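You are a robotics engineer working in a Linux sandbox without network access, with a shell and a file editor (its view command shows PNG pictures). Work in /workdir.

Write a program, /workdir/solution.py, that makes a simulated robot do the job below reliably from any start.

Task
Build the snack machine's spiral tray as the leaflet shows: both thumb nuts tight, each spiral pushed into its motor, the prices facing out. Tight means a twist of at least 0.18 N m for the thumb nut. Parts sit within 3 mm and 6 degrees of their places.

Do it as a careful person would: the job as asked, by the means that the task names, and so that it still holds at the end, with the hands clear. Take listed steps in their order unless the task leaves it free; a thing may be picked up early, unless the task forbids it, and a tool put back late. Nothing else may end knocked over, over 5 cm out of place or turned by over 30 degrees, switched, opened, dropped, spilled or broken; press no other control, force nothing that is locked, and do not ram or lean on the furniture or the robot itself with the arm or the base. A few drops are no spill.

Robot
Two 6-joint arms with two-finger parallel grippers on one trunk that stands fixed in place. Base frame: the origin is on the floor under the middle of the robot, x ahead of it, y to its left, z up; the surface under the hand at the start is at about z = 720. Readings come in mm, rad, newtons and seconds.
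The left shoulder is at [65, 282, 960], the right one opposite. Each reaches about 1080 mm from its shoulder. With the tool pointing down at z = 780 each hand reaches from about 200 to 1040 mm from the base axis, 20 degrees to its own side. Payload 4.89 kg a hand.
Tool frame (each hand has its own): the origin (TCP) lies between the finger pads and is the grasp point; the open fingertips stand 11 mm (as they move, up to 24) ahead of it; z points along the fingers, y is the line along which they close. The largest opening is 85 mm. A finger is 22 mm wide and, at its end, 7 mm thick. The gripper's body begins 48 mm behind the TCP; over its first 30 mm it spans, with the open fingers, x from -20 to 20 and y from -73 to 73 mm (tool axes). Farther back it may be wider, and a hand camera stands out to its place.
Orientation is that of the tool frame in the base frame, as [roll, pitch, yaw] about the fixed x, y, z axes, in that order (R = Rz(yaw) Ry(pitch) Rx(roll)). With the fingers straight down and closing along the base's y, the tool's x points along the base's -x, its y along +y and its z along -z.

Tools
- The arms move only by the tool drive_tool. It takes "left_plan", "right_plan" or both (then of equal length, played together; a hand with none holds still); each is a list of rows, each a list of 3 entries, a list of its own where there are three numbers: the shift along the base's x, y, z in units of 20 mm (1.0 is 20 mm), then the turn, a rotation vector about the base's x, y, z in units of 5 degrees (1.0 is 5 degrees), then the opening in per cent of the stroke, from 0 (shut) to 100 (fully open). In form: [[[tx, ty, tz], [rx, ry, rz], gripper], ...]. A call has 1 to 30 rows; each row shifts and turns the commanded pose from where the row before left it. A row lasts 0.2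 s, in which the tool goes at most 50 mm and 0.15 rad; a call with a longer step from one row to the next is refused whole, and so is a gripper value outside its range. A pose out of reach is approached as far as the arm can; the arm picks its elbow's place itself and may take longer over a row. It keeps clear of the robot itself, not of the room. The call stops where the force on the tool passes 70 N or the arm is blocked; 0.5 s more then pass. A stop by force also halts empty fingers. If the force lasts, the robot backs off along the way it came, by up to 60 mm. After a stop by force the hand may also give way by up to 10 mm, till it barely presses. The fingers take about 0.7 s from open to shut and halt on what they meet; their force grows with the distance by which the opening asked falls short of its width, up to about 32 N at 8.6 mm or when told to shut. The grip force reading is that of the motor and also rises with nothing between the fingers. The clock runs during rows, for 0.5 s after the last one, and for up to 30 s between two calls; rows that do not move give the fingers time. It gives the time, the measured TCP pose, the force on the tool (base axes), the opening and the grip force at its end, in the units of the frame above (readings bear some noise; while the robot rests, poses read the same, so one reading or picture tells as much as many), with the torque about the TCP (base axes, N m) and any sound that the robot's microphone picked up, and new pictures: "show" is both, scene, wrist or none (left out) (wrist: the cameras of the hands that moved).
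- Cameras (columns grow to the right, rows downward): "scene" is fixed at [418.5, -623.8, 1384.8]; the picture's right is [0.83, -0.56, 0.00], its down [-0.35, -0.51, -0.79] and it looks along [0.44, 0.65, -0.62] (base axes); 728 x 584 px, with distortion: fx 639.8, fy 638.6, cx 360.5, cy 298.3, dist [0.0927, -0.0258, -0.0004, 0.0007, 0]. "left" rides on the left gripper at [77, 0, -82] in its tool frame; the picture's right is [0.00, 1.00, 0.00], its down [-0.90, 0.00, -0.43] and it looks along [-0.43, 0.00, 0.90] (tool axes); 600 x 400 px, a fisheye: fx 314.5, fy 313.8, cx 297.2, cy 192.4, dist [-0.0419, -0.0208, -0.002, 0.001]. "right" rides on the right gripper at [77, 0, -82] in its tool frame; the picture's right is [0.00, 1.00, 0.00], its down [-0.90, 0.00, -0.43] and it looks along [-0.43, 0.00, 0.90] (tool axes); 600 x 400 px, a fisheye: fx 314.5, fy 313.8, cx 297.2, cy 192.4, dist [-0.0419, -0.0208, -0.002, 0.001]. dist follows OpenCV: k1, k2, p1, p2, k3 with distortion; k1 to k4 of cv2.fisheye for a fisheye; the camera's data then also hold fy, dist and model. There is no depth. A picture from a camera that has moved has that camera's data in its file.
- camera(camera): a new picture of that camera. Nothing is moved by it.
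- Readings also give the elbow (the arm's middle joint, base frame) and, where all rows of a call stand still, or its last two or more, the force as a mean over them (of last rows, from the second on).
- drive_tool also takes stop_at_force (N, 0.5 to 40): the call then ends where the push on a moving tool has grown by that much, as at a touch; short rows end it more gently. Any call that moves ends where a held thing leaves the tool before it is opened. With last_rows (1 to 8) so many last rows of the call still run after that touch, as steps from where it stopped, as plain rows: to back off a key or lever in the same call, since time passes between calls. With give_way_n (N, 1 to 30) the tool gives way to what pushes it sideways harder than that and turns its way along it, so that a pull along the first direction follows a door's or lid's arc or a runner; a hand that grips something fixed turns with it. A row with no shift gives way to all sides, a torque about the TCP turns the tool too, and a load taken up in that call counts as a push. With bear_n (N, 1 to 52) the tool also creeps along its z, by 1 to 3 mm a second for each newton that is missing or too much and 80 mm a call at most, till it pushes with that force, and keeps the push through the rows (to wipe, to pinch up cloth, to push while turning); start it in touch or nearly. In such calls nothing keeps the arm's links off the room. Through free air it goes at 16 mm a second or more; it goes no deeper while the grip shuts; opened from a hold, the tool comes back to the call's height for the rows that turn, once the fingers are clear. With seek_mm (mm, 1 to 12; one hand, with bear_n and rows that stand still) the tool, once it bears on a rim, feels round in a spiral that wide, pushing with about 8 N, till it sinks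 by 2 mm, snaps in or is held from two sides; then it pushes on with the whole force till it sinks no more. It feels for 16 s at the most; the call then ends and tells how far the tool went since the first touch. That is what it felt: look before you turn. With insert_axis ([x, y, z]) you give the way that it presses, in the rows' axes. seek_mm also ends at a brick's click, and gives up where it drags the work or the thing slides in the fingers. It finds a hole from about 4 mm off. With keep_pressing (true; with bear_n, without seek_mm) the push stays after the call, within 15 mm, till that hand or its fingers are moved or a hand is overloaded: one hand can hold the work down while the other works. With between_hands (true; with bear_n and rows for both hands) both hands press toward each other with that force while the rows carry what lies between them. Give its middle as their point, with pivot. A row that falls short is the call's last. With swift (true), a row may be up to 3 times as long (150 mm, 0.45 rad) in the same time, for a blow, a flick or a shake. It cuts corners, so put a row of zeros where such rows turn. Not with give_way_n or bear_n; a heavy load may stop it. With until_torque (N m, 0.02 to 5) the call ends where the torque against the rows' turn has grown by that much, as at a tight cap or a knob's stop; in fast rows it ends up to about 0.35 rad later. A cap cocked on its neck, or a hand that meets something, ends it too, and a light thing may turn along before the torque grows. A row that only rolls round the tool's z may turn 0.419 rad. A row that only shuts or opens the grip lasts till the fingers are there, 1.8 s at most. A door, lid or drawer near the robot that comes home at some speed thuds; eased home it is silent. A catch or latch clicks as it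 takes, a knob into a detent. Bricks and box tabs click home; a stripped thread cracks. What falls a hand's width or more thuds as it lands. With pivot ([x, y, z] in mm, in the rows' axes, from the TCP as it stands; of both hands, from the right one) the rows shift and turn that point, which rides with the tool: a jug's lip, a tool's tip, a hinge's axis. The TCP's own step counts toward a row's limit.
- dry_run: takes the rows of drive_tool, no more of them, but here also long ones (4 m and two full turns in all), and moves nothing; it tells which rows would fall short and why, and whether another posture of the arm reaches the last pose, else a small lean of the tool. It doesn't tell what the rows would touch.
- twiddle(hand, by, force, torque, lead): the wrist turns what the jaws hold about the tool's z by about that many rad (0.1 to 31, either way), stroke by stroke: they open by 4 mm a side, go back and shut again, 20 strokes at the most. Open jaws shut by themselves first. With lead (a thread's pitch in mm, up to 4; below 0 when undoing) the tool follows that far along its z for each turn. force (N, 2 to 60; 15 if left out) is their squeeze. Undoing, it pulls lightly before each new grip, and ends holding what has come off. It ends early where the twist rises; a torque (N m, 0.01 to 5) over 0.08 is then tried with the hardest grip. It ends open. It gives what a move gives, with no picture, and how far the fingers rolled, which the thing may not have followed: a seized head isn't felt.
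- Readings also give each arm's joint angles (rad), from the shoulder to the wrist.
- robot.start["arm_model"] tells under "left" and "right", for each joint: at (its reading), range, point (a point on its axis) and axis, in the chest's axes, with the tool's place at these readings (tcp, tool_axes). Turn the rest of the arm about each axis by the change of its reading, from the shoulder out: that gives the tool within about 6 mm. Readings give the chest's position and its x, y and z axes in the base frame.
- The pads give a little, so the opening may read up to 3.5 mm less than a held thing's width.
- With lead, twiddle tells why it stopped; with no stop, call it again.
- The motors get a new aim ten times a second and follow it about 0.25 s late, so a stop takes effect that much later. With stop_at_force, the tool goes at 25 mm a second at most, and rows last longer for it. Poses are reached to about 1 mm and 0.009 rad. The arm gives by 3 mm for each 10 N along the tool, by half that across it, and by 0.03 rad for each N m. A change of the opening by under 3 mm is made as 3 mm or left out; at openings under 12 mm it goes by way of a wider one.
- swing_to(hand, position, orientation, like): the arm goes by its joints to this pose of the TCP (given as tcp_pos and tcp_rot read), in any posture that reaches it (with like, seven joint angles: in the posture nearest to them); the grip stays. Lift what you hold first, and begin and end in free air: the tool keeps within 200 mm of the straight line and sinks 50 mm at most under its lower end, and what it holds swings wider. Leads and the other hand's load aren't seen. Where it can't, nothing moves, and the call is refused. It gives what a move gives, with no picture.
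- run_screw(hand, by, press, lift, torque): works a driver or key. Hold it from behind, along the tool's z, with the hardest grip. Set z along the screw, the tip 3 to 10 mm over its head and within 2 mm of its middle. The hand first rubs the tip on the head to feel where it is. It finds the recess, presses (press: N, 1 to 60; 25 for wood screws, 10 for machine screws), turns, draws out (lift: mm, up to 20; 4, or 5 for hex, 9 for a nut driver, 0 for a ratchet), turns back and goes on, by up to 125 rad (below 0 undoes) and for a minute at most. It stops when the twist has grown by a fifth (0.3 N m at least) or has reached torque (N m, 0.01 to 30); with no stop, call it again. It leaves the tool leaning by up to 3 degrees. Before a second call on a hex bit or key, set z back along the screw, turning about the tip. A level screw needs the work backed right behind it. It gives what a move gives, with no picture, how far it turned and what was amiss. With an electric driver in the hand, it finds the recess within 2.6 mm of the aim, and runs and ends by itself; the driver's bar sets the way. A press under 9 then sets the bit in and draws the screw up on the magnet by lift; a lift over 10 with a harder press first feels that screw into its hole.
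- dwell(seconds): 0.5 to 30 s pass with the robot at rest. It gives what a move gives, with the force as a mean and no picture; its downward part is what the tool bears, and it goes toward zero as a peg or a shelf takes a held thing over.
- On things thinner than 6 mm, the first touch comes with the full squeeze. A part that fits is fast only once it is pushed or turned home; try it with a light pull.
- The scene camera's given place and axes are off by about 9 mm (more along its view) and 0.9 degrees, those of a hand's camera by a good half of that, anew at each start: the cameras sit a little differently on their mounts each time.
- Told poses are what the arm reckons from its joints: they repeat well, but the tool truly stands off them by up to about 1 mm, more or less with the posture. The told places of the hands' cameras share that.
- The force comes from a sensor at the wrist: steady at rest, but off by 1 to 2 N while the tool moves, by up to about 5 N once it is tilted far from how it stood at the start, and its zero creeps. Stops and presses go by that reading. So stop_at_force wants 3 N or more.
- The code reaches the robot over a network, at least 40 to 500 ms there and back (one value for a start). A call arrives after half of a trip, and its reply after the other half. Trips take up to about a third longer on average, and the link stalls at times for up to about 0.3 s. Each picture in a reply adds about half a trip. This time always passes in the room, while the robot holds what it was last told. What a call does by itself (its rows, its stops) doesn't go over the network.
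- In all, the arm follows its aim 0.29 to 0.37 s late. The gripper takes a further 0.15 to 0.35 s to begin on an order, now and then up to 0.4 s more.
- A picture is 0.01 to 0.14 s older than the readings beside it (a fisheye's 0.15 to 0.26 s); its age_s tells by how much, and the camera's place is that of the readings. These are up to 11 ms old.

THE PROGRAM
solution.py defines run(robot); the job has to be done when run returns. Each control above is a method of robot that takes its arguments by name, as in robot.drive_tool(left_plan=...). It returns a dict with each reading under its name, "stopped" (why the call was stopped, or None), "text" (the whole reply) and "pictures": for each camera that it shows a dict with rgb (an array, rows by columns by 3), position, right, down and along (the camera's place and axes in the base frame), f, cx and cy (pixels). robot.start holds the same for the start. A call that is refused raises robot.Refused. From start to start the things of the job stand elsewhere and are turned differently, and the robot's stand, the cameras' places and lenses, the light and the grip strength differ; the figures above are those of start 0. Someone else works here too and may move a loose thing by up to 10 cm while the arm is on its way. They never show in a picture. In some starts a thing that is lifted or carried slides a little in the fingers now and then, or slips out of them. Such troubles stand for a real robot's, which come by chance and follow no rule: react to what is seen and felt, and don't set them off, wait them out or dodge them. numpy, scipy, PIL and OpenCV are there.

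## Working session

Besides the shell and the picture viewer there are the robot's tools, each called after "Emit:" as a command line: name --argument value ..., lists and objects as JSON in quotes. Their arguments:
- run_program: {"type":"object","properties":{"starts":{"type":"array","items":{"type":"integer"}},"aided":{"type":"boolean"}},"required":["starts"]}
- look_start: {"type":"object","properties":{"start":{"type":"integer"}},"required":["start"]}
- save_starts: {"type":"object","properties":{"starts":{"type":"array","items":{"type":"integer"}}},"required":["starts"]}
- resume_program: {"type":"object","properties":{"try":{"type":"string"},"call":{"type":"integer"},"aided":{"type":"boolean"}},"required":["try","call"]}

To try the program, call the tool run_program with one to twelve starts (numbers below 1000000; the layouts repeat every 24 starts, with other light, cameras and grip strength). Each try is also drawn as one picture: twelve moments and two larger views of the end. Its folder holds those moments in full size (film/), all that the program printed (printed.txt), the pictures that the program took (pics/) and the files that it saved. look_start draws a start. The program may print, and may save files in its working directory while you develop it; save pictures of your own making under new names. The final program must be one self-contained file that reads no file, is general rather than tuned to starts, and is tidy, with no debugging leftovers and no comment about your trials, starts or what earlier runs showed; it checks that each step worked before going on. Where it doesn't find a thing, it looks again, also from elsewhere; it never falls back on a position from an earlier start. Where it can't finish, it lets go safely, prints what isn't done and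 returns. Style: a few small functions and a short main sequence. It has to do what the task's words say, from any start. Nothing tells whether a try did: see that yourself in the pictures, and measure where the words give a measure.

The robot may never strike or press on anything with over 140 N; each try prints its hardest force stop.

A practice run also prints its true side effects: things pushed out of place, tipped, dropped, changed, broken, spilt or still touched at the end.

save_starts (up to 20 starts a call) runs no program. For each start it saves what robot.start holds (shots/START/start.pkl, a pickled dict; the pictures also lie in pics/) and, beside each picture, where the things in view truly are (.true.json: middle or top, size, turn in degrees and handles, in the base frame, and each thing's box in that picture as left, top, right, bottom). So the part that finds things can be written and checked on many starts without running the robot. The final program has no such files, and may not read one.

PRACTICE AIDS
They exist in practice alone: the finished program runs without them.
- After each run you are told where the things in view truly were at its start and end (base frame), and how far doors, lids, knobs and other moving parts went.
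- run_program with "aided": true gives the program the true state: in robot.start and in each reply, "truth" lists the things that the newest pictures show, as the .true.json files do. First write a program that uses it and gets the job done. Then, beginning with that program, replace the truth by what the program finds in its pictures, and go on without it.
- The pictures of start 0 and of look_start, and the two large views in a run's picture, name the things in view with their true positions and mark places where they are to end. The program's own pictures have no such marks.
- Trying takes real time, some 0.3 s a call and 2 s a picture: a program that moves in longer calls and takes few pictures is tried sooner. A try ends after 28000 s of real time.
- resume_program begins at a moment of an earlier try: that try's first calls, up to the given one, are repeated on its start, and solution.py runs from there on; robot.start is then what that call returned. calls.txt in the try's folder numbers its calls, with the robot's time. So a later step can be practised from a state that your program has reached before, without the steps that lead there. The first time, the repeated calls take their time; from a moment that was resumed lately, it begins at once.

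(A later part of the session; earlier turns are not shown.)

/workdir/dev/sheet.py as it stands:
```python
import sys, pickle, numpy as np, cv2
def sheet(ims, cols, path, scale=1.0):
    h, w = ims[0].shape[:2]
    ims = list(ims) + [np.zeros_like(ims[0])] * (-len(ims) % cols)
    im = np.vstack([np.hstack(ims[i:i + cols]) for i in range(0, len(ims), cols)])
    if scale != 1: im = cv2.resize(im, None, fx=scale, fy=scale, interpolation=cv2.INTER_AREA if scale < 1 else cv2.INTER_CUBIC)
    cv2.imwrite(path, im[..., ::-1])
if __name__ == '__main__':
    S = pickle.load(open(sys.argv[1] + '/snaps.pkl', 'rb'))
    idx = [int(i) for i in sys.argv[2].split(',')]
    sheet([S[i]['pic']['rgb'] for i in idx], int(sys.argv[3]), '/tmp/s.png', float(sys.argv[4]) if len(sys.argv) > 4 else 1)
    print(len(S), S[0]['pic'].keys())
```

```bash
cd /workdir; sed -n 22,40p dev/p2_vision.py; cat dev/p3_arms.py
```

```text
class Shot:
    """A picture of a hand camera. The mount is the camera's true pose in its told frame."""

    def __init__(self, picture, tool, gap, mount):
        self.told = pose(picture['position'])
        self.told[:3, :3] = Rotation.from_matrix(np.array([picture[k] for k in ('right', 'down', 'along')]).T).as_matrix()
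        self.camera, self.tool, self.fingers = self.told @ mount, tool, hand_boxes(gap)[:9] + [[-1], [1]]
        self.focal, self.centre = np.array([picture['f'], picture['fy']]), np.array([picture['cx'], picture['cy']])
        self.lens = np.r_[picture['dist'][::-1], 1]
        self.rgb = cv2.GaussianBlur(np.float32(picture['rgb']), (0, 0), 0.6)
        red, green, blue = np.log(self.rgb + 10).transpose(2, 0, 1)
        shades = np.dstack([red - green, blue - green, green])
        top = (blue - red > -0.5) & (blue - green < -0.03) & (abs(red - green) < 0.25) & (green > 4.4)
        self.shades = shades - np.median(shades[top] if top.any() else shades[200], axis=0)

    def project(self, points):
        local = (points - self.camera[:3, 3]) @ self.camera[:3, :3]
        radius = norm(local[..., :2], axis=-1, keepdims=True) + 1e-9


# ---------------------------------------------------------------- the arms

DOWN, CAMERA = pose(pitch=180), np.array([77, 0, -82])
OPEN, SPARE = 85.0, 9.0    # the widest opening; how much wider than a thing the jaws open


class Trouble(Exception):
    """A step did not work."""


class Arm:
    def __init__(self, robot, side):
        self.robot, self.side, self.sign = robot, side, 1 if side == 'left' else -1
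        self.base = np.array([60, 420 * self.sign, 960])
        self.park = pose((450, 500 * self.sign, 1000)) @ DOWN
        self.mount, self.opening = UPRIGHT, OPEN
        self.read(robot.start)

    def read(self, reply):
        self.tool = pose(reply[self.side + '_tcp_pos'], *np.degrees(reply[self.side + '_tcp_rot'])[::-1])
        self.gap = reply[self.side + '_finger_gap']
        return reply['stopped']

    def posture(self, tool):
        """For a tool pose: how far the arm stretches, the hand's roll, and the wrist's joints."""
        centre = tool[:3, 3] - 242 * tool[:3, 2] - self.base
        heading = np.arctan2(centre[1], centre[0]) + self.sign * np.arcsin(134 / max(134, norm(centre[:2])))
        across = np.array([-np.sin(heading), np.cos(heading), 0])
        link = unit(np.cross(tool[:3, 2], across))
        joints = centre - np.array([0 * link, 100 * link, 100 * link + 134 * self.sign * -across])
        return norm(joints[2]), np.arctan2(-link @ tool[:3, 1], -link @ tool[:3, 0]), joints + self.base

    def reaches(self, tool):
        stretch, roll, _ = self.posture(tool)
        return stretch < 808 and abs(roll) < 2.9

    def path(self, start, goal, count):
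        """Poses on the straight way, turning the way round that the wrist can follow."""
        rolls = np.linspace(self.posture(start)[1], self.posture(goal)[1], count + 1)
        for share, roll in zip(np.linspace(0, 1, count + 1), rolls):
            frame = start + share * (goal - start)
            z = unit(frame[:3, 2])
            y = unit(np.cross(z, X))
            frame[:3, :3] = np.column_stack([np.cross(y, z), y, z])
            yield frame @ pose(yaw=np.degrees(self.posture(frame)[1] - roll))

    def steps(self, start, goal, stride):
        turn = max(norm(offset(*pair)[3:]) for pair in pairwise(self.path(start, goal, 8)))
        count = np.ceil(max(8 * turn / 0.12, norm(offset(start, goal)[:3]) / stride) - 0.001)
        return [offset(*pair) for pair in pairwise(self.path(start, goal, int(count)))]

    def drive(self, steps, **options):
        """Plays the steps as rows. Returns why the arm was stopped, if it was."""
        rows = [[list(s[:3] / 20), list(np.degrees(s[3:]) / 5), self.opening / OPEN * 100] for s in steps]
        for first in range(0, len(rows), 30):
            reply = self.robot.drive_tool(**{self.side + '_plan': rows[first:first + 30]}, **options)
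            if self.read(reply):
                return reply['stopped']
        return None

    def move(self, *way, stride=40):
        """Goes through free air by these poses and comes to rest."""
        steps = [step for pair in pairwise((self.tool, *way)) for step in self.steps(*pair, stride)]
        stopped = self.drive(steps + [np.zeros(6)] * 2)
        if stopped or norm(offset(self.tool, way[-1])[:3]) > 12:
            raise Trouble(f'the {self.side} arm did not arrive ({stopped})')

    def settle(self, goal):
        """Goes to the pose and takes out what the arm misses it by."""
        self.move(goal, stride=15)
        for _ in range(4):
            miss = offset(self.tool, goal)
            if norm(miss * [1, 1, 0.3, 30, 30, 60]) < 0.35:
                break
            self.drive([0.6 * miss, np.zeros(6)])

    def feel(self, shift, force, stride=2.0):
        """Shifts the tool until it touches something. Returns how much of the way is left."""
        start, count = self.tool, int(norm(shift) / stride) + 1
        self.drive([np.r_[shift / count, 0, 0, 0]] * count, stop_at_force=force)
        return norm(shift) - offset(start, self.tool)[:3] @ unit(shift)

    def seek(self):
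        """Feels round for the hole on whose rim the held thing bears."""
        self.drive([np.zeros(6)] * 2, bear_n=8, seek_mm=3, insert_axis=[0, 0, -1])

    def jaws(self, opening):
        self.opening = opening
        self.drive([np.zeros(6)])

    def holds(self, width):
        return self.opening == 0 and abs(self.gap - width + 0.5) < min(3.5, width / 2)

    def rise(self, height):
        self.move(raised(self.tool, height), stride=20)

    def shoot(self):
        picture = self.robot.camera(camera=self.side)['pictures'][self.side]
        return Shot(picture, self.tool, self.gap, self.mount)


def clearance(arm, tool, opening, obstacles):
    """How far the hand and the wrist stay from the obstacle points, up to 20 mm."""
    back = inv(tool)
    joints = apply(back, arm.posture(tool)[2])
    boxes = np.vstack([hand_boxes(opening), [block((100, 100, 100), joint) for joint in joints]])
    points, room = apply(back, obstacles), 20.0
    for group in (boxes[:6], boxes[6:11], boxes[11:]):
        near = ((points > group.min((0, 1)) - room) & (points < group.max((0, 1)) + room)).all(1)
        room = min(room, distance(points[near], group))
    return room


# ---------------------------------------------------------------- the table and what is on it

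PARTS = {BAR: 1, DIVIDER: 3, **{tag: 1 for tag in TAGS.values()}, MOTOR: 4, NUT: 2, SPIRAL: 4}
SURVEY = {'left': [(640, 200), (780, 170), (640, 400), (720, 560), (880, 400), (900, 560)],
          'right': [(640, -60), (640, -300), (760, -180), (880, -90), (900, -330)]}
SIGHT_LINES = [np.array([-x, y, 1]) for x, y in ((0.18, 0), (0.53, 0), (0.27, 0.53), (0.27, -0.53))]
TRACKING = (8, 8, 2, 0.003, 0.003, 0.05)


class Bench:
    """The two arms and what they have seen of the things on the table."""

    def __init__(self, robot):
        self.arms = [Arm(robot, side) for side in SURVEY]
        self.active = self.tray = self.leaflet = None
        self.loose, self.fitted, self.racks = [], [], np.zeros((0, 3))

    def things(self, without=None):
        return [t for t in [self.tray, self.leaflet] + self.fitted + self.loose if t not in (None, without)]

    def obstacles(self, without=None):
        """Points on everything but the table top and the tray's floor."""
        points = [apply(t.pose, t.kind.skin[t.kind.skin[:, 2] > FLOOR] if t is self.tray else t.kind.skin)
                  for t in self.things(without)]
        return np.vstack(points + [self.racks])

    def way_out(self, arm, tool):
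        """Poses that lead up over the things and back from the leaflet."""
        top = raised(tool, max(0, TABLE + (130 if arm.opening else 175) - tool[2, 3]))
        while arm.posture(top)[0] > 808:
            top[:2, 3] += 5 * unit(arm.base[:2] - top[:2, 3])
        if self.leaflet is None:
            return [top]
        beyond = max(0, apply(inv(self.leaflet.pose), top[:3, 3])[0] + 90)
        return [top, pose(-beyond * self.leaflet.pose[:3, 0]) @ top]

    def fly(self, arm, goal):
        arm.move(*self.way_out(arm, arm.tool), *self.way_out(arm, goal)[::-1], goal)

    def bring(self, arm, goal):
        """Takes one arm to a pose in free air, with the other one out of its way."""
        if self.active is not arm:
            idle = self.arms[arm is self.arms[0]]
            self.fly(idle, idle.park)
            self.active = arm
        self.fly(arm, goal)

    def shoot_from(self, arm, tool):
        arm.opening = OPEN
        self.bring(arm, tool)
        return arm.shoot()

    def viewpoints(self, arm, target, heights):
        """Yields tool poses with the target in clear view, each with the way from it to the camera."""
        outward = np.degrees(np.arctan2(*(target - arm.base)[1::-1]))
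        leaflet = apply(self.leaflet.pose, LEAFLET.skin) if self.leaflet else np.zeros((0, 3))
        for yaw, lean, sight, height in product(range(0, 360, 45), (0, 30), SIGHT_LINES, heights):
            tool = pose(height * Z, outward, -lean) @ pose(yaw=yaw) @ DOWN
            eye, ray = apply(tool, CAMERA), tool[:3, :3] @ sight
            back = ray / ray[2] * (TABLE + eye[2] - target[2])
            tool[:3, 3] += target + back - eye
            if arm.reaches(tool) and clearance(arm, tool, OPEN, leaflet) > 15:
                yield tool, back

    def look_at(self, thing, sides):
        """Close shots of a thing, from as near to these directions as one of the arms gets."""
        target, others = thing.pose[:3, 3] + 0.6 * thing.kind.half_height(thing.pose) * Z, self.things(thing)

        def hidden(back):
            return any(shaded(*np.split(apply(inv(t.pose), [target + back, target]), 2), t.kind.boxes)[0]
                       for t in others)

        def choice(arm):
            views = [(tool, back, norm(back) / 100 + 0.15 * abs(arm.posture(tool)[1]) + 4 * (1 + tool[2, 2])
                      + 2 * hidden(back)) for tool, back in self.viewpoints(arm, target, (135, 200))]
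            picks = [min(((cost - 8 * unit(back) @ unit(side), tool) for tool, back, cost in views),
                         key=lambda v: v[0], default=(np.inf, None)) for side in sides]
            return sum(cost for cost, _ in picks) + 0.5 * (arm is not self.active), arm, picks

        cost, arm, picks = min(map(choice, self.arms), key=lambda c: c[0])
        return [self.shoot_from(arm, tool) for _, tool in picks if cost < np.inf]

    def load(self):
        return self.fitted + [thing for thing in self.loose if lies_on(self.tray, thing)]

    def shift_tray(self, frame):
        """Notes a new pose of the tray; what lies on it goes along."""
        for thing in self.load():
            thing.pose = frame @ inv(self.tray.pose) @ thing.pose
        self.tray.pose = frame

    def follow_tray(self, shots, held=()):
        """Measures the tray anew in shots that show it."""
        for search in (False, True):
            guess = find_tray(shots) if search else self.tray
            if guess is None:
                break
            level = Thing(TRAY, pose((*guess.pose[:2, 3], TABLE), np.degrees(np.arctan2(*guess.pose[1::-1, 0]))))
            others = [Thing(t.kind, level.pose @ inv(self.tray.pose) @ t.pose) for t in self.load()]
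            for slack in (3, 9):
                tray, share = fit(shots, level, TRACKING, [level, *others, *held], slack)
                if share > 0.55:
                    return self.shift_tray(tray.pose)
        raise Trouble('the tray is not where it was')

    def calibrate(self, arm, shots):
        """Finds the tray if need be, and how the arm's camera truly sits."""
        self.tray = self.tray or find_tray(shots)
        if self.tray is None:
            raise Trouble('the tray is not in view')
        views = list(self.viewpoints(arm, self.tray.pose[:3, 3], (180,)))
        for roll in (-1.5, 0, 1.5, 2.7):
            tool = min(views, key=lambda v: abs(arm.posture(v[0])[1] - roll) + norm(v[1]) / 50 + 6 * v[0][2, 2])[0]
            shots = shots + [self.shoot_from(arm, tool)]
        points = apply(self.tray.pose, TRAY.edges[:, :3])
        mount, frame, residual = calibrate([s for s in shots if s.sees(points).mean() > 0.4], self.tray)
        if residual > 0.5:
            self.tray = None
            raise Trouble('the shots of the tray do not agree')
        arm.mount, self.tray.pose = mount, frame
        for shot in shots:
            shot.camera = shot.told @ mount
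        return shots

    def survey(self, around=None, yaw=0):
        """Looks over the whole table, and closely round a thing that was lost, for the loose things."""
        shots = []
        for arm in sorted(self.arms, key=lambda arm: arm is not (self.active or self.arms[0])):
            own = []
            for spot in SURVEY[arm.side]:
                tool = pose((*spot, TABLE + 265), yaw * arm.sign) @ DOWN
                own.append(self.shoot_from(arm, self.way_out(arm, tool)[0]))
            shots += self.calibrate(arm, own) if arm.mount is UPRIGHT else own
        self.follow_tray(best_shots(shots, self.tray, self.load(), 3))
        if around:
            shots += self.look_at(around, [Z + 0.6 * side for side in (X, Y, -X, -Y)])
        overview, known = Overview(shots), [self.tray] + self.fitted
        self.leaflet = (detect(overview, LEAFLET, 1, known) or [self.leaflet])[0]
        self.racks, self.loose = find_racks(overview, self.tray), []
        for kind, count in PARTS.items():
            self.loose += detect(overview, kind, count - sum(t.kind is kind for t in self.fitted), self.things())

    def examine(self, thing):
        """Looks at both broad sides of a thing, to find how it lies and which way it faces."""
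        level = [i for i in np.argsort(thing.kind.size) if abs(thing.pose[2, i]) < 0.8]
        side = unit(thing.pose[:3, level[0]] * [1, 1, 0]) + 0.3 * unit(thing.pose[:3, level[-1]] * [1, 1, 0])
        shots = self.look_at(thing, [Z + 0.55 * side, Z - 0.55 * side])
        if lies_on(self.tray, thing):
            self.follow_tray(shots)
        seen, score = identify(shots, thing, self.things(thing))
        if score < DOUBTFUL + 0.05:
            raise Trouble(f'a {thing.kind.name} is not where it was')
        thing.pose = seen.pose
```

```bash
cd /workdir; cat dev/p4_job.py; cat dev/log.py; cat dev/rv.py
```

```text
# ---------------------------------------------------------------- choosing grasps

LIFT = 60.0       # how far the hand goes straight down to a thing and up from it
REGRASP = 5.0     # the cost of setting a thing down on the way


@dataclass
class Hop:
    """One carry: the grasp is the tool in the thing's frame, the goal lies in the tray's frame."""
    cost: float
    arm: Arm
    grasp: np.ndarray
    width: float
    goal: np.ndarray


def closings(thing):
    """The level directions along which the jaws can close on the thing, with its width."""
    axes, size = thing.pose[:3, :3].T, thing.kind.size
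    if thing.kind is SPIRAL:
        return [(sign * unit(np.cross(Z, axes[0])), size[1]) for sign in (1, -1)]
    if thing.kind is NUT:
        return [((thing.pose @ twin)[:3, 0], size[0]) for twin in NUT.twins]
    return [(sign * axis, width) for axis, width in zip(axes, size) for sign in (1, -1)
            if width < 60 and abs(axis[2]) < 0.6]


def grasps(thing):
    """All grasps of the thing as it lies, the plainest first: cost, tool in its frame, width."""
    kind, found = thing.kind, []
    top = kind.half_height(thing.pose)
    for (y, width), tilt, share, bite in product(closings(thing), (0, 15, -15, 28, -28, 38, -38, 45, -45),
                                                 (0, 0.18, -0.18, 0.33, -0.33), kind.bites):
        along = unit(np.cross(Z, y))
        aside = share * abs(along @ thing.pose[:3, :3]) @ kind.size
        if share and kind is NUT or abs(aside) > 55:
            continue
        tool = thing.pose.copy()
        tool[:3, :3] = np.column_stack([along, y, np.cross(along, y)]) @ pose(pitch=tilt)[:3, :3]
        sine, cosine = abs(np.sin(np.radians(tilt))), np.cos(np.radians(tilt))
        pad = top - min(bite, 2 * top - 1.5) + 9 * cosine + 11 * sine
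        tool[:3, 3] += aside * along + pad * Z + (9 - fingertip(width)) * tool[:3, 2]
        cost = (tilt / 28) ** 2 + 12 * share ** 2 + abs(aside) / 60 + (bite != kind.bites[0])
        found.append((cost, inv(thing.pose) @ tool, width))
    return sorted(found, key=lambda grasp: grasp[0])


def strain(arm, tool, width, obstacles):
    """How awkward a tool pose is for the arm: infinite if out of reach or in the way of things."""
    if tool[2, 2] > -0.62 or not (arm.reaches(tool) and arm.reaches(raised(tool, LIFT))):
        return np.inf
    room, (stretch, roll, _) = clearance(arm, tool, width + SPARE, obstacles), arm.posture(tool)
    return np.inf if room < 0.8 else 4 / min(room, 10) + max(0, stretch - 785) / 15 + 0.05 * abs(roll)


def best_hop(bench, thing, goals, obstacles):
    """The cheapest carry to one of the goals; each comes with the cost of what is left after it."""
    best, least = Hop(np.inf, None, None, 0, None), min(left for _, left in goals) + 0.4
    for plain, grasp, width in grasps(thing):
        if plain + least + 0.4 > best.cost:
            break
        if distance(apply(inv(grasp), thing.kind.skin), hand_boxes(width)[6:]) < 2:
            continue
        for arm in bench.arms:
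            first = plain + strain(arm, thing.pose @ grasp, width, obstacles)
            for goal, left in goals:
                if first + left + 0.4 < best.cost:
                    cost = first + left + strain(arm, bench.tray.pose @ goal @ grasp, width, obstacles)
                    best = Hop(cost, arm, grasp, width, goal) if cost < best.cost else best
    return best


def ways_to_sit(thing, seat):
    if thing.kind is SPIRAL:
        return [seat @ pose(roll=np.degrees(np.arctan2(*thing.pose[2, 1:3])))]
    return [seat @ twin for twin in thing.kind.twins]


def stopovers(bench, thing, rests, obstacles):
    """Free places in the tray where the thing can wait for another grasp."""
    kind = thing.kind
    if kind.holder:
        seats = [seat for other, seat in SEATS if (other.size == kind.size).all()]
        spots = [seat @ flip for seat in seats for flip in FLIPS[:2] if not any(
            norm(apply(bench.tray.pose, seat[:3, 3]) - t.pose[:3, 3]) < 20 for t in bench.things(thing)[1:])]
        return spots if UPRIGHT in rests else []
    spots = [pose((x, y, FLOOR + kind.half_height(rest)), yaw) @ rest for rest in rests
             for x, y in ((-45, -112), (-45, 0), (-45, 112), (10, -75), (10, 75)) for yaw in range(0, 360, 45)]
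    return [spot for spot in spots if distance(apply(inv(bench.tray.pose @ spot), obstacles), kind.boxes) > 4]


def plan(bench, thing, seat):
    """The next carry on the thing's way to its seat: straight there, or to a stopover."""
    obstacles, goals = bench.obstacles(thing), [(way, 0.0) for way in ways_to_sit(thing, seat)]
    hop = best_hop(bench, thing, goals, obstacles)
    for rests, enough in ((thing.kind.rests[:1], REGRASP + 2), (thing.kind.rests[1:], 1000)):
        if hop.cost > enough and thing.kind is not SPIRAL:
            onward = [(spot, best_hop(bench, Thing(thing.kind, bench.tray.pose @ spot), goals, obstacles).cost)
                      for spot in stopovers(bench, thing, rests, obstacles)]
            goals = goals + [(spot, REGRASP + cost) for spot, cost in onward if cost < np.inf]
            hop = best_hop(bench, thing, goals, obstacles)
    return hop


# ---------------------------------------------------------------- handling

# How freely a fit may move a held thing, in the tool's axes: as it was taken, and after a slide.
GRIPPED, SLIDING = (0.08, 1, 0.02, 0.001, 0.001, 0.002), (4, 1, 4, 0.003, 0.15, 0.003)
PEG = 17.0    # how far a spiral is pushed along its lane


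def close_in(arm, tool, depth):
    """Lowers the open hand over a thing, minding the last part of the way."""
    arm.settle(raised(tool, depth + 6))
    if arm.feel((tool[2, 3] - arm.tool[2, 3]) * Z, 8, stride=4) > 3:
        raise Trouble('something is in the way of the fingers')


def pick(bench, thing, hop):
    """Grips and lifts the thing. Returns its pose in the tool's frame."""
    arm = hop.arm
    arm.opening = hop.width + SPARE
    bench.bring(arm, raised(thing.pose @ hop.grasp, LIFT))
    seen, score = judge([arm.shoot()], thing, (3, 3, 0.05, 0.001, 0.001, 0.02), bench.things(thing), 3)
    if score < DOUBTFUL - 0.05:
        raise Trouble(f'the {thing.kind.name} has been moved')
    thing.pose = seen.pose
    close_in(arm, thing.pose @ hop.grasp, thing.kind.bites[0])
    arm.jaws(0)
    if not arm.holds(hop.width):
        raise Trouble(f'the jaws missed the {thing.kind.name}')
    aimed = inv(hop.grasp)
    return nudged(aimed, offset(aimed, inv(arm.tool) @ thing.pose) * [1, 0, 1, 0, 1, 0])


def sight(bench, thing, hop, held):
    """Measures the tray and the held thing in one picture. Returns the thing's pose in the tool."""
    arm = hop.arm
    if not arm.holds(hop.width):
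        raise Trouble(f'the {thing.kind.name} slipped out')
    shots, axes = [arm.shoot()], arm.tool[:3, :3]
    seen, share = fit(shots, Thing(thing.kind, arm.tool @ held), GRIPPED, axes=axes, slack=2)
    slides = [pose(12 * Z, pitch=turn) @ pose((drop - 12) * Z) for drop in (0, 5, 10) for turn in (0, 10, -10)]
    fits = [fit(shots, Thing(thing.kind, arm.tool @ slide @ held), SLIDING, axes=axes)
            for slide in (slides if share < 0.5 else slides[:1])]
    slid, better = max(fits, key=lambda f: f[1])
    seen = slid if better > share + 0.15 else seen
    bench.follow_tray(shots, [seen])
    return inv(arm.tool) @ seen.pose


def sink(arm, goal, depth):
    """Lowers the held thing into its seat, feeling for it from the rim. True if it went home."""
    arm.settle(raised(goal, depth + 3))
    arm.feel((goal[2, 3] - 6 - arm.tool[2, 3]) * Z, 8 if depth else 4)
    if depth and arm.tool[2, 3] - goal[2, 3] > depth / 2:
        arm.seek()
    return arm.tool[2, 3] - goal[2, 3] < max(depth / 2, 5)


def plug(arm, goal, along):
    """Lays the held spiral in its lane and pushes its peg into the motor. True if it went home."""
    sink(arm, pose(-PEG * along) @ goal, 0)
    arm.rise(0.8)
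    return arm.feel((PEG + 4) * along, 7, stride=1.0) < 7


def place(bench, thing, hop, held, seated):
    """Carries the held thing to the hop's goal and sets it in."""
    arm, kind = hop.arm, thing.kind
    depth = kind.depth if seated or kind.holder else 0
    before = pose(-PEG * X if kind is SPIRAL else 0)
    bench.bring(arm, raised(bench.tray.pose @ before @ hop.goal @ inv(held), LIFT + 20))
    held = sight(bench, thing, hop, held)
    for _ in range(4):
        arm.move(raised(bench.tray.pose @ before @ hop.goal @ inv(held), depth + 10), stride=20)
        held = sight(bench, thing, hop, held)
        goal = bench.tray.pose @ hop.goal @ inv(held)
        if plug(arm, goal, bench.tray.pose[:3, 0]) if kind is SPIRAL else sink(arm, goal, depth):
            thing.pose = bench.tray.pose @ hop.goal
            return
        if kind is SPIRAL:
            arm.move(bench.tray.pose @ before @ hop.goal @ inv(held), stride=10)
    raise Trouble(f'the {kind.name} does not go in')


def let_go(arm, width):
    arm.jaws(min(OPEN, width + SPARE))
    arm.rise(LIFT)


def carry(bench, thing, hop, seated):
    """Makes one hop. A thing that cannot be set in goes back to where it came from."""
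    arm = hop.arm
    try:
        held = pick(bench, thing, hop)
        origin = arm.tool
        bench.loose.remove(thing)
        try:
            arm.rise(LIFT)
            place(bench, thing, hop, held, seated)
        except Trouble:
            if arm.holds(hop.width):
                arm.rise(20)
                bench.bring(arm, raised(origin, LIFT))
                sink(arm, origin, 25 if thing.kind.holder else 0)
            raise
        finally:
            bench.loose.append(thing)
    finally:
        let_go(arm, hop.width)


# ---------------------------------------------------------------- the job

SEATS = ([(MOTOR, pose((95, y, 34))) for y in LANES.values()] + [(BAR, pose((95, 0, 68)))]
         + [(NUT, pose((95, y, 87.5))) for y in STUDS] + [(SPIRAL, pose((1.5, y, 31))) for y in LANES.values()]
         + [(DIVIDER, pose((-12, y, 32))) for y in CLIPS]
         + [(TAGS[colour], pose((-108, y, 22))) for colour, y in LANES.items()])
TIGHT_NUT = 81.5    # the height of its middle
NEAREST = 570.0     # the tray is drawn no nearer to the robot than this


def sits(bench, thing, seat):
    """Whether the thing was seen in that seat, the right way round."""
    allowed = [2, 2, 8 if thing.kind is NUT else 2.2, 0.08, 0.08, 1 if thing.kind is NUT else 0.08]
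    return any((abs(offset(bench.tray.pose @ way, thing.pose)) < allowed).all() for way in ways_to_sit(thing, seat))


def install(bench, kind, seat, fitting=True):
    """Brings a loose thing of a kind into the seat, hop by hop, and sees that it is there."""
    tried, thing = [], None
    for attempt in range(10):
        try:
            target = apply(bench.tray.pose, seat[:3, 3])
            thing = min((t for t in bench.loose if t.kind is kind and t not in tried),
                        key=lambda t: norm(t.pose[:3, 3] - target), default=None)
            if thing is None:
                raise Trouble(f'there is no {kind.name} to be taken')
            bench.examine(thing)
            if sits(bench, thing, seat):
                return thing
            hop = plan(bench, thing, seat)
            if hop.cost == np.inf:
                tried.append(thing)
            else:
                carry(bench, thing, hop, fitting and norm(hop.goal[:3, 3] - seat[:3, 3]) < 1)
        except Trouble as trouble:
            print(f'Looking again: {trouble}.')
            bench.survey(thing, 20 * (attempt % 3 - 1))
    raise Trouble(f'the {kind.name} could not be fitted')


def free_shift(bench):
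    """The way over the table that brings the tray nearest without its meeting anything."""
    points = bench.obstacles(bench.tray)
    local = apply(inv(bench.tray.pose), points)
    points = points[(abs(local[:, :2]) > TRAY.size[:2] / 2).any(1)]
    room = apply(bench.tray.pose, corners(TRAY.boxes[:1]))[:, 0].min() - NEAREST
    shifts = [np.array([-x, y, 0.0]) for x in np.arange(room, 15, -10) for y in range(-40, 41, 10)]
    outline = np.array([block((*TRAY.size[:2], 200))])
    margin = min(10, distance(apply(inv(bench.tray.pose), points), outline) - 0.5)
    for shift in sorted(shifts, key=lambda s: s[0] + 0.7 * abs(s[1])):
        if all(distance(apply(inv(bench.tray.pose), points - share * shift), outline) > margin
               for share in np.linspace(1, 0.1, 10)):
            return shift
    return None


def drag_tray(bench, shift):
    """Slides the tray by its nearest middle clip, with the fingers against the walls behind that."""
    arm, width = bench.arms[0], 10.2
    outward = bench.tray.pose[0, 0] > 0
    handle = pose((-89.5 if outward else 65, 0, FLOOR + 2.5 + fingertip(width)), 0 if outward else 180) @ DOWN
    arm.opening = width + SPARE
    bench.bring(arm, raised(bench.tray.pose @ handle, LIFT + 30))
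    bench.follow_tray([arm.shoot()])
    try:
        close_in(arm, bench.tray.pose @ handle, 20)
        arm.jaws(0)
        left = arm.feel(shift, 35, stride=5)
        bench.shift_tray(pose(shift - left * unit(shift)) @ bench.tray.pose)
        arm.move(pose(4 * -unit(shift)) @ arm.tool)
    finally:
        let_go(arm, width)
    bench.follow_tray(bench.look_at(bench.tray, [Z]))


def fetch_tray(bench):
    """Draws the tray toward the robot, so that the left hand reaches straight down all over it."""
    left = bench.arms[0]
    spots = [pose((x, y, 150)) @ DOWN for x in (-108, 95) for y in (-112, 112)]
    for _ in range(3):
        if all(left.posture(bench.tray.pose @ spot)[0] < 785 for spot in spots):
            return
        install(bench, BAR, pose((0, 0, FLOOR + 6)), fitting=False)
        shift = free_shift(bench)
        if shift is None:
            return
        try:
            drag_tray(bench, shift)
        except Trouble as trouble:
            print(f'Looking again: {trouble}.')
            bench.survey()


def tighten(bench, nut, seat):
    """Runs the nut down its stud until the twist rises, and sees that it has come down."""
    for _ in range(3):
        spot = pose(apply(bench.tray.pose, (*seat[:2, 3], 0))[:3] * [1, 1, 0] + nut.pose[2, 3] * Z)
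        tools = [raised(spot, fingertip(28) - 1.5) @ twin @ DOWN for twin in NUT.twins]
        arm = min(bench.arms, key=lambda arm: arm.posture(tools[0])[0])
        tool = min(tools, key=lambda tool: abs(arm.posture(tool)[1]))
        arm.opening = 28 + SPARE
        bench.bring(arm, raised(tool, LIFT))
        close_in(arm, tool, 12)
        for _ in range(6):
            stopped = arm.read(arm.robot.twiddle(hand=arm.side, by=31, force=15, torque=0.3, lead=1.0))
            if stopped:
                break
        arm.opening = arm.gap
        arm.rise(LIFT)
        bench.examine(nut)
        if 'twist' in (stopped or '') and apply(inv(bench.tray.pose), nut.pose[:3, 3])[2] < TIGHT_NUT + 2:
            return
    raise Trouble('a thumb nut does not come tight')


def build(bench):
    bench.survey()
    fetch_tray(bench)
    for kind, seat in SEATS:
        thing = install(bench, kind, seat)
        if kind is NUT:
            tighten(bench, thing, seat)
        bench.loose.remove(thing)
        bench.fitted.append(thing)


def run(robot):
    bench = Bench(robot)
    try:
        build(bench)
        print('The tray is built.')
    except (Trouble, robot.Refused) as trouble:
        print(f'Not done: {trouble}. Still to fit:', ', '.join(kind.name for kind, _ in SEATS[len(bench.fitted):]))
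    for arm in bench.arms:
        bench.fly(arm, arm.park)


# ---- dev logging
import time as _time, pickle as _pickle, traceback as _tb
np.set_printoptions(precision=1, suppress=True, linewidth=200)
_state = dict(t=0.0, calls=0, pics=0)
def _yaw(T): return round(float(np.degrees(np.arctan2(T[1, 0], T[0, 0]))), 1)
def _d(o): return o * [1, 1, 1, 57.3, 57.3, 57.3]
def _s(v):
    if isinstance(v, Thing): return '%s%s y%.1f up%.2f' % (v.kind.name, v.pose[:3, 3], _yaw(v.pose), v.pose[2, 2])
    if isinstance(v, Kind): return v.name
    if isinstance(v, Hop): return 'hop %.1f %s' % (v.cost, v.arm and '%s w%d goal%s y%d' % (v.arm.side, v.width, v.goal[:3, 3], _yaw(v.goal)))
    if isinstance(v, np.ndarray) and v.shape == (4, 4): return str(v[:3, 3])
    if isinstance(v, float): return '%.2f' % v
    if isinstance(v, (tuple, list)): return '(' + ', '.join(_s(x) for x in v) + ')'
    if isinstance(v, (Bench, Shot, Overview)): return ''
    if isinstance(v, Arm): return v.side[0]
    return str(v)
def _log(*a): print('%4d c%d p%d' % (_state['t'], _state['calls'], _state['pics']), *a, flush=True)
def _wrap(owner, name, text):
    g = globals(); f = getattr(owner, name) if owner else g[name]
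    def w(*a, **k):
        t0 = _time.process_time(); r = f(*a, **k); dt = _time.process_time() - t0
        s = text(r, *a, **k)
        if s is not None: _log(name, s, '[%.0fs]' % dt if dt > 3 else '')
        return r
    setattr(owner, name, w) if owner else g.__setitem__(name, w)
def _read(r, arm, reply):
    _state['t'] = reply['time_s']; arm.F = np.array(reply[arm.side + '_contact_force']); arm.M = np.array(reply[arm.side + '_moment']); _state['calls'] += 1
    x = [l for l in reply['text'].split('\n') if not l.startswith(('left', 'right', 'chest', 'time_s', 'stopped')) and l.strip()] if _state['t'] else []
    if x or r and 'push' not in r: return '%s %s' % (r, ' | '.join(x)[:300])
def _shoot(r, arm): _state['pics'] += 1; _state['calls'] += 1; _SH.append((_state['calls'], r.camera, r.told, arm.tool, arm.gap, arm.side))
_SH = []
_wrap(Arm, 'read', _read); _wrap(Arm, 'shoot', _shoot)
_wrap(Arm, 'settle', lambda r, a, g: '%s err %s' % (g[:3, 3], _d(offset(g, a.tool))))
_wrap(Arm, 'feel', lambda r, a, s, f, **k: '%s left %.1f F %s M %s gap %.1f' % (s, r, a.F, a.M * 100, a.gap))
_wrap(Arm, 'seek', lambda r, a: '%s F %s' % (a.tool[:3, 3], a.F))
_wrap(Arm, 'jaws', lambda r, a, o: 'gap %.1f F %s' % (a.gap, a.F) if o == 0 else None)
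_wrap(None, 'calibrate', lambda r, s, t: '%d shots mount %s res %.2f' % (len(s), _d(offset(UPRIGHT, r[0])), r[2]))
_wrap(Bench, 'survey', lambda r, b, *a: '\n    ' + '\n    '.join(_s(t) for t in b.things() if t not in b.fitted))
_wrap(None, 'plan', lambda r, b, t, s: _s(r) + (' tilt %.0f at %s' % (np.degrees(np.arccos(-(t.pose @ r.grasp)[2, 2] * .99999)), r.grasp[:3, 3]) if r.arm else ''))
_wrap(None, 'free_shift', lambda r, b: str(r))
_ident, _fit, _judge = identify, fit, judge
import sys as _sys
def identify(*a):
    r = _ident(*a)
    if _sys._getframe(1).f_code.co_name == 'examine': _log('examine', _s(r), 'moved', _d(offset(a[1].pose, r[0].pose)))
    return r
def judge(*a, **k):
    r = _judge(*a, **k)
    if _sys._getframe(1).f_code.co_name == 'pick': _log(' above %.2f' % r[1], _d(offset(a[1].pose, r[0].pose)))
    return r
_notes = []
def fit(*a, **k):
    r = _fit(*a, **k); f = _sys._getframe(1); n = f.f_code.co_name
    if n == '<listcomp>': n = f.f_back.f_code.co_name
    if n in ('sight', 'follow_tray'):
        o = offset(a[1].pose, r[0].pose); ax = k.get('axes', AXES)
        _notes.append('%s %.2f %s' % (a[1].kind.name[:3], r[1], _d(np.r_[o[:3] @ ax, o[3:] @ ax])))
    return r
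def _flush(r, *a):
    s = '; '.join(_notes if len(_notes) < 5 else _notes[:2] + ['..%d..' % len(_notes)] + _notes[-1:]); _notes.clear(); return s
_wrap(None, 'sight', _flush)
_ft = Bench.follow_tray
def _follow(b, shots, held=()):
    try: return _ft(b, shots, held)
    finally:
        if not held: _log('tray', _flush(0), _s(b.tray))
Bench.follow_tray = _follow
_install = install
def install(bench, kind, seat, **k):
    _log('=== install', kind.name, seat[:3, 3])
    _pickle.dump(dict(calls=_state['calls'], mounts=[a.mount for a in bench.arms], racks=bench.racks, tray=bench.tray.pose, leaflet=bench.leaflet.pose,
        loose=[(t.kind.name, t.pose) for t in bench.loose], fitted=[(t.kind.name, t.pose) for t in bench.fitted]), open('state%02d.pkl' % len(bench.fitted), 'wb'))
    return _install(bench, kind, seat, **k)
_run = run
def run(robot):
    try: _run(robot)
    finally: _pickle.dump(_SH, open('shots.pkl', 'wb'))
import sys, glob, pickle, json, time, os, copy
sys.path.insert(0, 'dev')
exec(''.join(open('dev/%s.py' % f).read() for f in ('p1_shapes', 'p2_vision', 'p3_arms', 'p4_job')))
from sheet import sheet
np.set_printoptions(precision=2, suppress=True, linewidth=170)
KINDS = {k.name: k for k in [TRAY, LEAFLET, MOTOR, BAR, NUT, SPIRAL, DIVIDER, *TAGS.values()]}
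def yawof(T): return np.degrees(np.arctan2(T[1, 0], T[0, 0]))
def show(t): return '%s %s yaw %.1f up %s' % (t.kind.name, t.pose[:3, 3], yawof(t.pose), t.pose[2, :3])
def deg(o): return o * [1, 1, 1, 57.3, 57.3, 57.3]
class Run:
    def __init__(s, d):
        s.d = d if '/' in d else glob.glob('runs/' + d + '*')[0]; s.S = pickle.load(open(s.d + '/shots.pkl', 'rb'))
        s.files = sorted((f for f in glob.glob(s.d + '/pics/*.png') if not os.path.basename(f).startswith('000')), key=lambda f: int(os.path.basename(f).split('_')[0]))[-len(s.S):]
        s.states = sorted(glob.glob(s.d + '/state*.pkl')); s.mounts = pickle.load(open(s.states[-1], 'rb'))['mounts']
    def shot(s, p):
        c, cam, told, tool, gap, side = s.S[p - 1]; f = s.files[p - 1]; J = json.load(open(f[:-3] + 'json'))
        J['rgb'] = cv2.imread(f)[..., ::-1].copy(); sh = Shot(J, tool, gap, s.mounts[side == 'right']); sh.raw, sh.side, sh.gap, sh.J = J['rgb'], side, gap, J
        return sh
    def bench(s, n):
        st = pickle.load(open(s.d + '/state%02d.pkl' % n, 'rb'))
        class R: start = pickle.load(open('shots/0/start.pkl', 'rb'))
        b = Bench(R); b.tray, b.leaflet, b.racks = Thing(TRAY, st['tray']), Thing(LEAFLET, st['leaflet']), st['racks']
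        b.loose = [Thing(KINDS[k], T) for k, T in st['loose']]; b.fitted = [Thing(KINDS[k], T) for k, T in st['fitted']]
        return b
def draw(shot, things, k=1.5, others=()):
    im = cv2.resize(shot.raw, None, fx=k, fy=k, interpolation=cv2.INTER_CUBIC)
    for t in things:
        e = t.kind.edges; P = shot.shows(t, e[:, :3], e[:, 6:12], [o for o in things + list(others) if o is not t])[1]
        for q in (shot.project(P) + .5) * k - .5: cv2.circle(im, tuple(np.round(q * 16).astype(int)), 12, (255, 0, 255), -1, cv2.LINE_AA, 4)
    return im
def crop(shot, things, at, r=60, k=3, others=()):
    return cv2.getRectSubPix(draw(shot, things, k, others), (int(2 * r * k), int(2 * r * k)), tuple((shot.project(np.array(at, float)[None])[0] + .5) * k - .5))
```

```bash
cd /workdir; wc -l runs/016_start0/printed.txt; ls runs/016_start0; awk '$1>=900 || !($1 ~ /^[0-9]+$/)' runs/016_start0/printed.txt | grep -v '^    ' | grep -v settle | cut -c1-210 | head -90
```

```text
516 runs/016_start0/printed.txt
calls.txt
film
film.png
pics
printed.txt
shots.pkl
solution.py
state00.pkl
state01.pkl
state02.pkl
state03.pkl
state04.pkl
state05.pkl
Looking again: the right arm did not arrive (stopped in row 5 (right hand): the held thing left the tool; the commanded pose is now the measured one).
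Looking again: the right arm did not arrive (stopped in row 5 (right hand): the held thing left the tool; the commanded pose is now the measured one).
Looking again: the right arm did not arrive (stopped in row 9 (right hand): the held thing left the tool; the commanded pose is now the measured one).
 903 c346 p112 sight mot 0.61 [ 0.   0.1 -0.   0.   0.   0. ]; mot 0.58 [-0.8  0.3 -0.2  0.1  3.6  0. ]; tra 0.80 [ 0.  -0.7 -0.1  0.   0.   0.1] 
 905 c348 p113 sight mot 0.63 [ 0.   0.3 -0.  -0.   0.   0. ]; mot 0.71 [ 0.7  0.3 -1.   0.   0.7  0. ]; tra 0.73 [ 0.3 -0.2  0.1  0.1  0.   0. ] 
 911 c351 p113 read stopped in row 11 (left hand): the force on the tool changed by as much as was asked; the commanded pose now lies on the row's line, as far along as the tool got  
 911 c351 p113 feel [ -0.   -0.  -21.7] left 5.5 F [-0.2  0.   0.9] M [-7. -1.  1.] gap 28.0 
 926 c357 p115 tray tra 0.69 [ 2.1 -0.2  0.4 -0.1  0.4 -0.1] tray[698.  137.  720.4] y1.2 up1.00
 926 c357 p115 examine (motor[793.2  26.9 752.7] y1.4 up1.00, 0.53) moved [-2.4  0.3 -1.3  0.  -0.   0.2]
 926 c357 p115 plan hop 0.9 right w28 goal[  95.  -112.5   34. ] y0 tilt 0 at [-0.1 -0.  25.6] 
 936 c360 p116  above 0.56 [-0.3  0.   0.  -0.  -0.   0.4]
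 941 c362 p116 feel [ -0.   -0.  -32.1] left -0.2 F [0.3 0.3 0.2] M [-5.  6.  3.] gap 36.8 
 942 c363 p116 jaws gap 28.0 F [0.1 0.6 0.2] 
 946 c366 p117 sight mot 0.57 [-0.1  0.2 -0.   0.  -0.  -0. ]; mot 0.66 [-0.8  0.3 -1.4  0.1  2.  -0.1]; tra 0.74 [-2.2  0.9  0.2  0.1 -0.1 -0.1] 
 949 c368 p118 sight mot 0.59 [-0.  -0.2 -0.   0.  -0.  -0.1]; mot 0.67 [-0.7 -0.2 -1.   0.1  2.  -0.1]; tra 0.72 [ 0.2 -0.4  0.8  0.1 -0.2  0. ] 
 954 c370 p118 feel [ -0.   -0.  -22.5] left 3.5 F [ 0.4 -0.2  6.7] M [-11.  34.   0.] gap 28.0 
 972 c377 p120 tray tra 0.66 [1.5 0.4 0.8 0.1 0.4 0.2] tray[697.6 137.8 720.8] y1.4 up1.00
 972 c377 p120 examine (motor[793.7  28.  752.5] y0.9 up1.00, 0.48) moved [-1.9  0.4 -1.3  0.  -0.  -0.5]
 972 c377 p120 === install bar [95.  0. 68.]
 984 c381 p122 tray tra 0.71 [-1.7  0.2  0.1  0.1 -0.2 -0.3] tray[695.9 138.  720.1] y1.1 up1.00
 984 c381 p122 examine (bar[703.6 138.  731.7] y1.1 up1.00, 0.48) moved [ 0.2  0.2  0.6  0.   0.  -0. ]
 984 c381 p122 plan hop 1.1 left w30 goal[95.  0. 68.] y0 tilt 0 at [ 0. -0. 20.] 
 994 c384 p123  above 0.62 [-0.2 -1.1  0.  -0.   0.   0.1]
1003 c390 p123 feel [ -0.   -0.  -15.1] left 0.4 F [ 0.  -0.1  0.7] M [ 1. -1. -1.] gap 39.2 
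1005 c391 p123 jaws gap 30.1 F [-0.7 -0.2  0.4] 
1009 c394 p124 sight bar 0.66 [-0.   0.1 -0.   0.  -0.  -0.1]; bar 0.75 [ 0.7  0.2 -1.3 -0.   0.2 -0.1]; tra 0.77 [-0.4 -1.3 -0.4 -0.  -0.  -0. ] 
1012 c396 p125 sight bar 0.68 [ 0.   0.2 -0.   0.  -0.  -0. ]; bar 0.75 [ 0.7  0.3 -1.3  0.   0.4 -0. ]; tra 0.78 [ 0.5  0.6  0.1 -0.1 -0.   0.1] 
1023 c402 p125 read stopped in row 17 (left hand): the force on the tool changed by as much as was asked; the commanded pose now lies on the row's line, as far along as the tool got  
1023 c402 p125 feel [ -0.   -0.  -33.1] left 5.6 F [-0.2 -0.1 -1.4] M [10. -4.  1.] gap 30.1 
1034 c408 p127 tray tra 0.65 [ 2.  -0.3  0.5  0.1  0.3  0. ] tray[698.  137.  720.5] y1.3 up1.00
1034 c408 p127 examine (bar[791.2 139.8 787.7] y1.5 up1.00, 0.58) moved [-2.2  0.7 -0.3 -0.1  0.   0.2]
1034 c408 p127 plan hop 1.3 right w30 goal[95.  0. 68.] y0 tilt 15 at [-0.  -3.7 22. ] 
1044 c411 p128  above 0.68 [-0.4  1.5  0.   0.   0.  -0.1]
1053 c417 p128 feel [ -0.   -0.  -15.7] left 0.0 F [1.2 0.5 0.9] M [-13.  16.   7.] gap 39.2 
1054 c418 p128 jaws gap 30.1 F [0.5 0.2 2.7] 
1058 c421 p129 sight bar 0.74 [-0.1  0.  -0.   0.  -0.   0.3]; bar 0.81 [-0.3 -0.  -0.8  0.1  0.   0.3]; tra 0.81 [-2.3  1.2 -0.2 -0.  -0.  -0.1] 
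1060 c423 p130 sight bar 0.75 [-0.  -0.2 -0.   0.  -0.   0.1]; bar 0.77 [-0.1 -0.2 -0.6  0.  -0.   0.1]; tra 0.81 [ 0.3 -0.3  0.1  0.  -0.1 -0. ] 
1069 c427 p130 read stopped in row 17 (right hand): the force on the tool changed by as much as was asked; the commanded pose now lies on the row's line, as far along as the tool got  
1069 c427 p130 feel [ -0.   -0.  -32.7] left 5.5 F [ 1.3  0.5 -0.9] M [-11.  15.   6.] gap 30.1 
1081 c433 p132 tray tra 0.64 [ 1.2 -0.2  1.3  0.   0.3  0.1] tray[697.2 137.7 721.3] y1.3 up1.00
1081 c433 p132 examine (bar[791.1 139.5 788.1] y1.4 up1.00, 0.67) moved [-1.5 -0.3 -0.6 -0.  -0.   0.1]
1081 c433 p132 === install nut [95.  75.  87.5]
1097 c438 p134 examine (nut[ 955.2 -186.3  727.4] y0.0 up1.00, 0.52) moved [ 0.   0.2 -0.4 -0.   0.   0. ]
1097 c438 p134 plan hop 1.8 right w28 goal[95.  75.  87.5] y45 tilt 28 at [-6.8  0.  22.4] 
1101 c440 p135  above 0.61 [ 0.5  0.3  0.   0.  -0.  -0. ]
1110 c446 p135 feel [ -0.  -0. -17.] left 0.2 F [0.  0.3 0.6] M [-5.  5. -1.] gap 36.8 
1111 c447 p135 jaws gap 28.0 F [-0.4  0.3  0.7] 
1118 c450 p136 sight nut 0.55 [-0.2  0.4 -0.  -0.  -0.   0. ]; nut 0.66 [ 0.8  0.5 -2.2 -0.   1.   0. ]; tra 0.62 [ 1.   0.8 -0.5 -0.  -0.  -0.1] 
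1133 c456 p137 read stopped in row 5 (right hand): the force on the tool changed by as much as was asked; the commanded pose now lies on the row's line, as far along as the tool got  
1133 c456 p137 feel [-0.  -0.  -8.9] left 6.0 F [-0.1 -0.2  1.4] M [1. 1. 0.] gap 28.0 
Looking again: the tray is not where it was.
1171 c481 p148 tray nut 0.62 [-0.2  0.2 -0.  -0.   0.   0. ]; nut 0.69 [ 0.7  0.3 -1.7  0.   0.9 -0. ]; ..5..; tra 0.70 [-2.2 -1.2  0.8  0.  -0.3  0. ] tray[695.9 137.3 720.8] y1.2 up1.00
1205 c492 p152 survey 
1244 c497 p154 examine (nut[ 955.  -185.   727.5] y0.0 up1.00, 0.53) moved [-0.1  0.   0.  -0.   0.   0. ]
1244 c497 p154 plan hop 1.8 right w28 goal[95.  75.  87.5] y45 tilt 28 at [-6.8 -0.  22.4] 
1248 c499 p155  above 0.60 [ 0.6  0.3  0.   0.  -0.   0. ]
1254 c502 p155 feel [ -0.   -0.  -16.8] left 0.1 F [-0.8 -0.5  1. ] M [ 4. -1.  5.] gap 36.8 
1255 c503 p155 jaws gap 28.0 F [-0.5 -0.3  0.8] 
1262 c506 p156 sight nut 0.64 [-0.1  0.2 -0.  -0.  -0.   0. ]; nut 0.67 [ 0.4  0.2 -1.1 -0.  -0.   0. ]; tra 0.74 [ 2.9  1.4 -0.3 -0.  -0.  -0. ] 
1277 c512 p157 read stopped in row 5 (right hand): the force on the tool changed by as much as was asked; the commanded pose now lies on the row's line, as far along as the tool got  
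1277 c512 p157 feel [-0.  -0.  -9.3] left 6.1 F [ 0.4 -0.1  1.2] M [1. 5. 3.] gap 28.0 
Looking again: the tray is not where it was.
1316 c537 p168 tray nut 0.57 [-0.2  0.5 -0.  -0.  -0.   0. ]; nut 0.66 [ 0.3  0.5 -1.4 -0.   0.   0. ]; ..5..; tra 0.70 [-2.9 -1.3  1.1  0.1 -0.3 -0. ] tray[695.9 137.4 721.1] y1.2 up1.00
1349 c548 p172 survey 
1390 c553 p174 examine (nut[ 955.4 -184.   727.4] y-0.0 up1.00, 0.55) moved [ 0.1  0.1  0.3 -0.   0.  -0. ]
1390 c553 p174 plan hop 1.8 right w28 goal[95.  75.  87.5] y45 tilt 28 at [-6.8 -0.  22.4] 
1394 c555 p175  above 0.60 [ 0.4  0.3  0.   0.  -0.  -0. ]
1403 c561 p175 feel [ -0.   -0.  -17.2] left 0.3 F [0.  0.2 0.1] M [-4.  1. -3.] gap 36.8 
1405 c562 p175 jaws gap 28.0 F [0.5 0.2 0.8] 
1411 c565 p176 sight nut 0.59 [-0.2  0.3 -0.  -0.  -0.   0. ]; nut 0.67 [ 0.9  0.4 -2.   0.   1.1 -0. ]; tra 0.73 [ 2.7  1.3 -0.4 -0.  -0.  -0.1] 
1426 c571 p177 read stopped in row 5 (right hand): the force on the tool changed by as much as was asked; the commanded pose now lies on the row's line, as far along as the tool got  
1426 c571 p177 feel [-0.  -0.  -9.1] left 6.2 F [ 0.  -0.2  1.6] M [1. 4. 1.] gap 28.0 
Looking again: the tray is not where it was.
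1464 c596 p188 tray nut 0.66 [-0.1  0.1 -0.   0.  -0.  -0. ]; nut 0.67 [ 0.7  0.1 -1.3  0.   0.1 -0. ]; ..5..; tra 0.73 [-2.7 -1.6  1.2  0.1 -0.3  0.1] tray[695.9 137.1 721.2] y1.2 up1.00
1498 c607 p192 survey 
1530 c612 p194 examine (nut[ 956.  -182.4  727.6] y0.0 up1.00, 0.54) moved [ 0.2 -0.2  0.1 -0.   0.   0. ]
1530 c612 p194 plan hop 1.8 right w28 goal[95.  75.  87.5] y45 tilt 28 at [-6.8 -0.  22.4] 
1534 c614 p195  above 0.62 [ 0.   0.4  0.   0.  -0.  -0. ]
1543 c620 p195 feel [ -0.   -0.  -17.3] left -0.5 F [ 0.2 -0.6  0.4] M [5. 6. 5.] gap 37.1 
1545 c621 p195 jaws gap 28.0 F [ 0.1 -0.6  0.5] 
1551 c624 p196 sight nut 0.51 [-0.2  0.2 -0.   0.  -0.  -0. ]; nut 0.68 [ 0.8  0.2 -2.3  0.   0.9 -0. ]; tra 0.75 [ 2.8  1.3 -0.3 -0.  -0.  -0. ] 
1572 c634 p197 read stopped in row 5 (right hand): the force on the tool changed by as much as was asked; the commanded pose now lies on the row's line, as far along as the tool got  
1572 c634 p197 feel [-0.  -0.  -8.9] left 6.0 F [0.1 0.1 1. ] M [-4.  0. -3.] gap 27.6 
Looking again: the tray is not where it was.
1610 c659 p208 tray nut 0.71 [ 0.1  0.1  0.   0.  -0.  -0. ]; nut 0.69 [ 0.4  0.1 -0.   0.  -0.1 -0. ]; ..5..; tra 0.70 [-2.6 -1.1  0.8  0.  -0.3  0. ] tray[696.1 137.3 720.8] y1.2 up1.00
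1644 c670 p212 survey 
1676 c675 p214 examine (nut[ 955.6 -181.6  727.5] y0.0 up1.00, 0.55) moved [ 0.1  0.1 -0.  -0.   0.   0. ]
1676 c675 p214 plan hop 1.8 right w28 goal[95.  75.  87.5] y45 tilt 28 at [-6.8 -0.  22.4] 
1680 c677 p215  above 0.60 [ 0.3 -0.   0.   0.  -0.  -0. ]
1684 c679 p215 feel [ -0.   -0.  -17.3] left -0.0 F [-0.2 -0.4  0.1] M [ 5. -2.  4.] gap 37.1 
```

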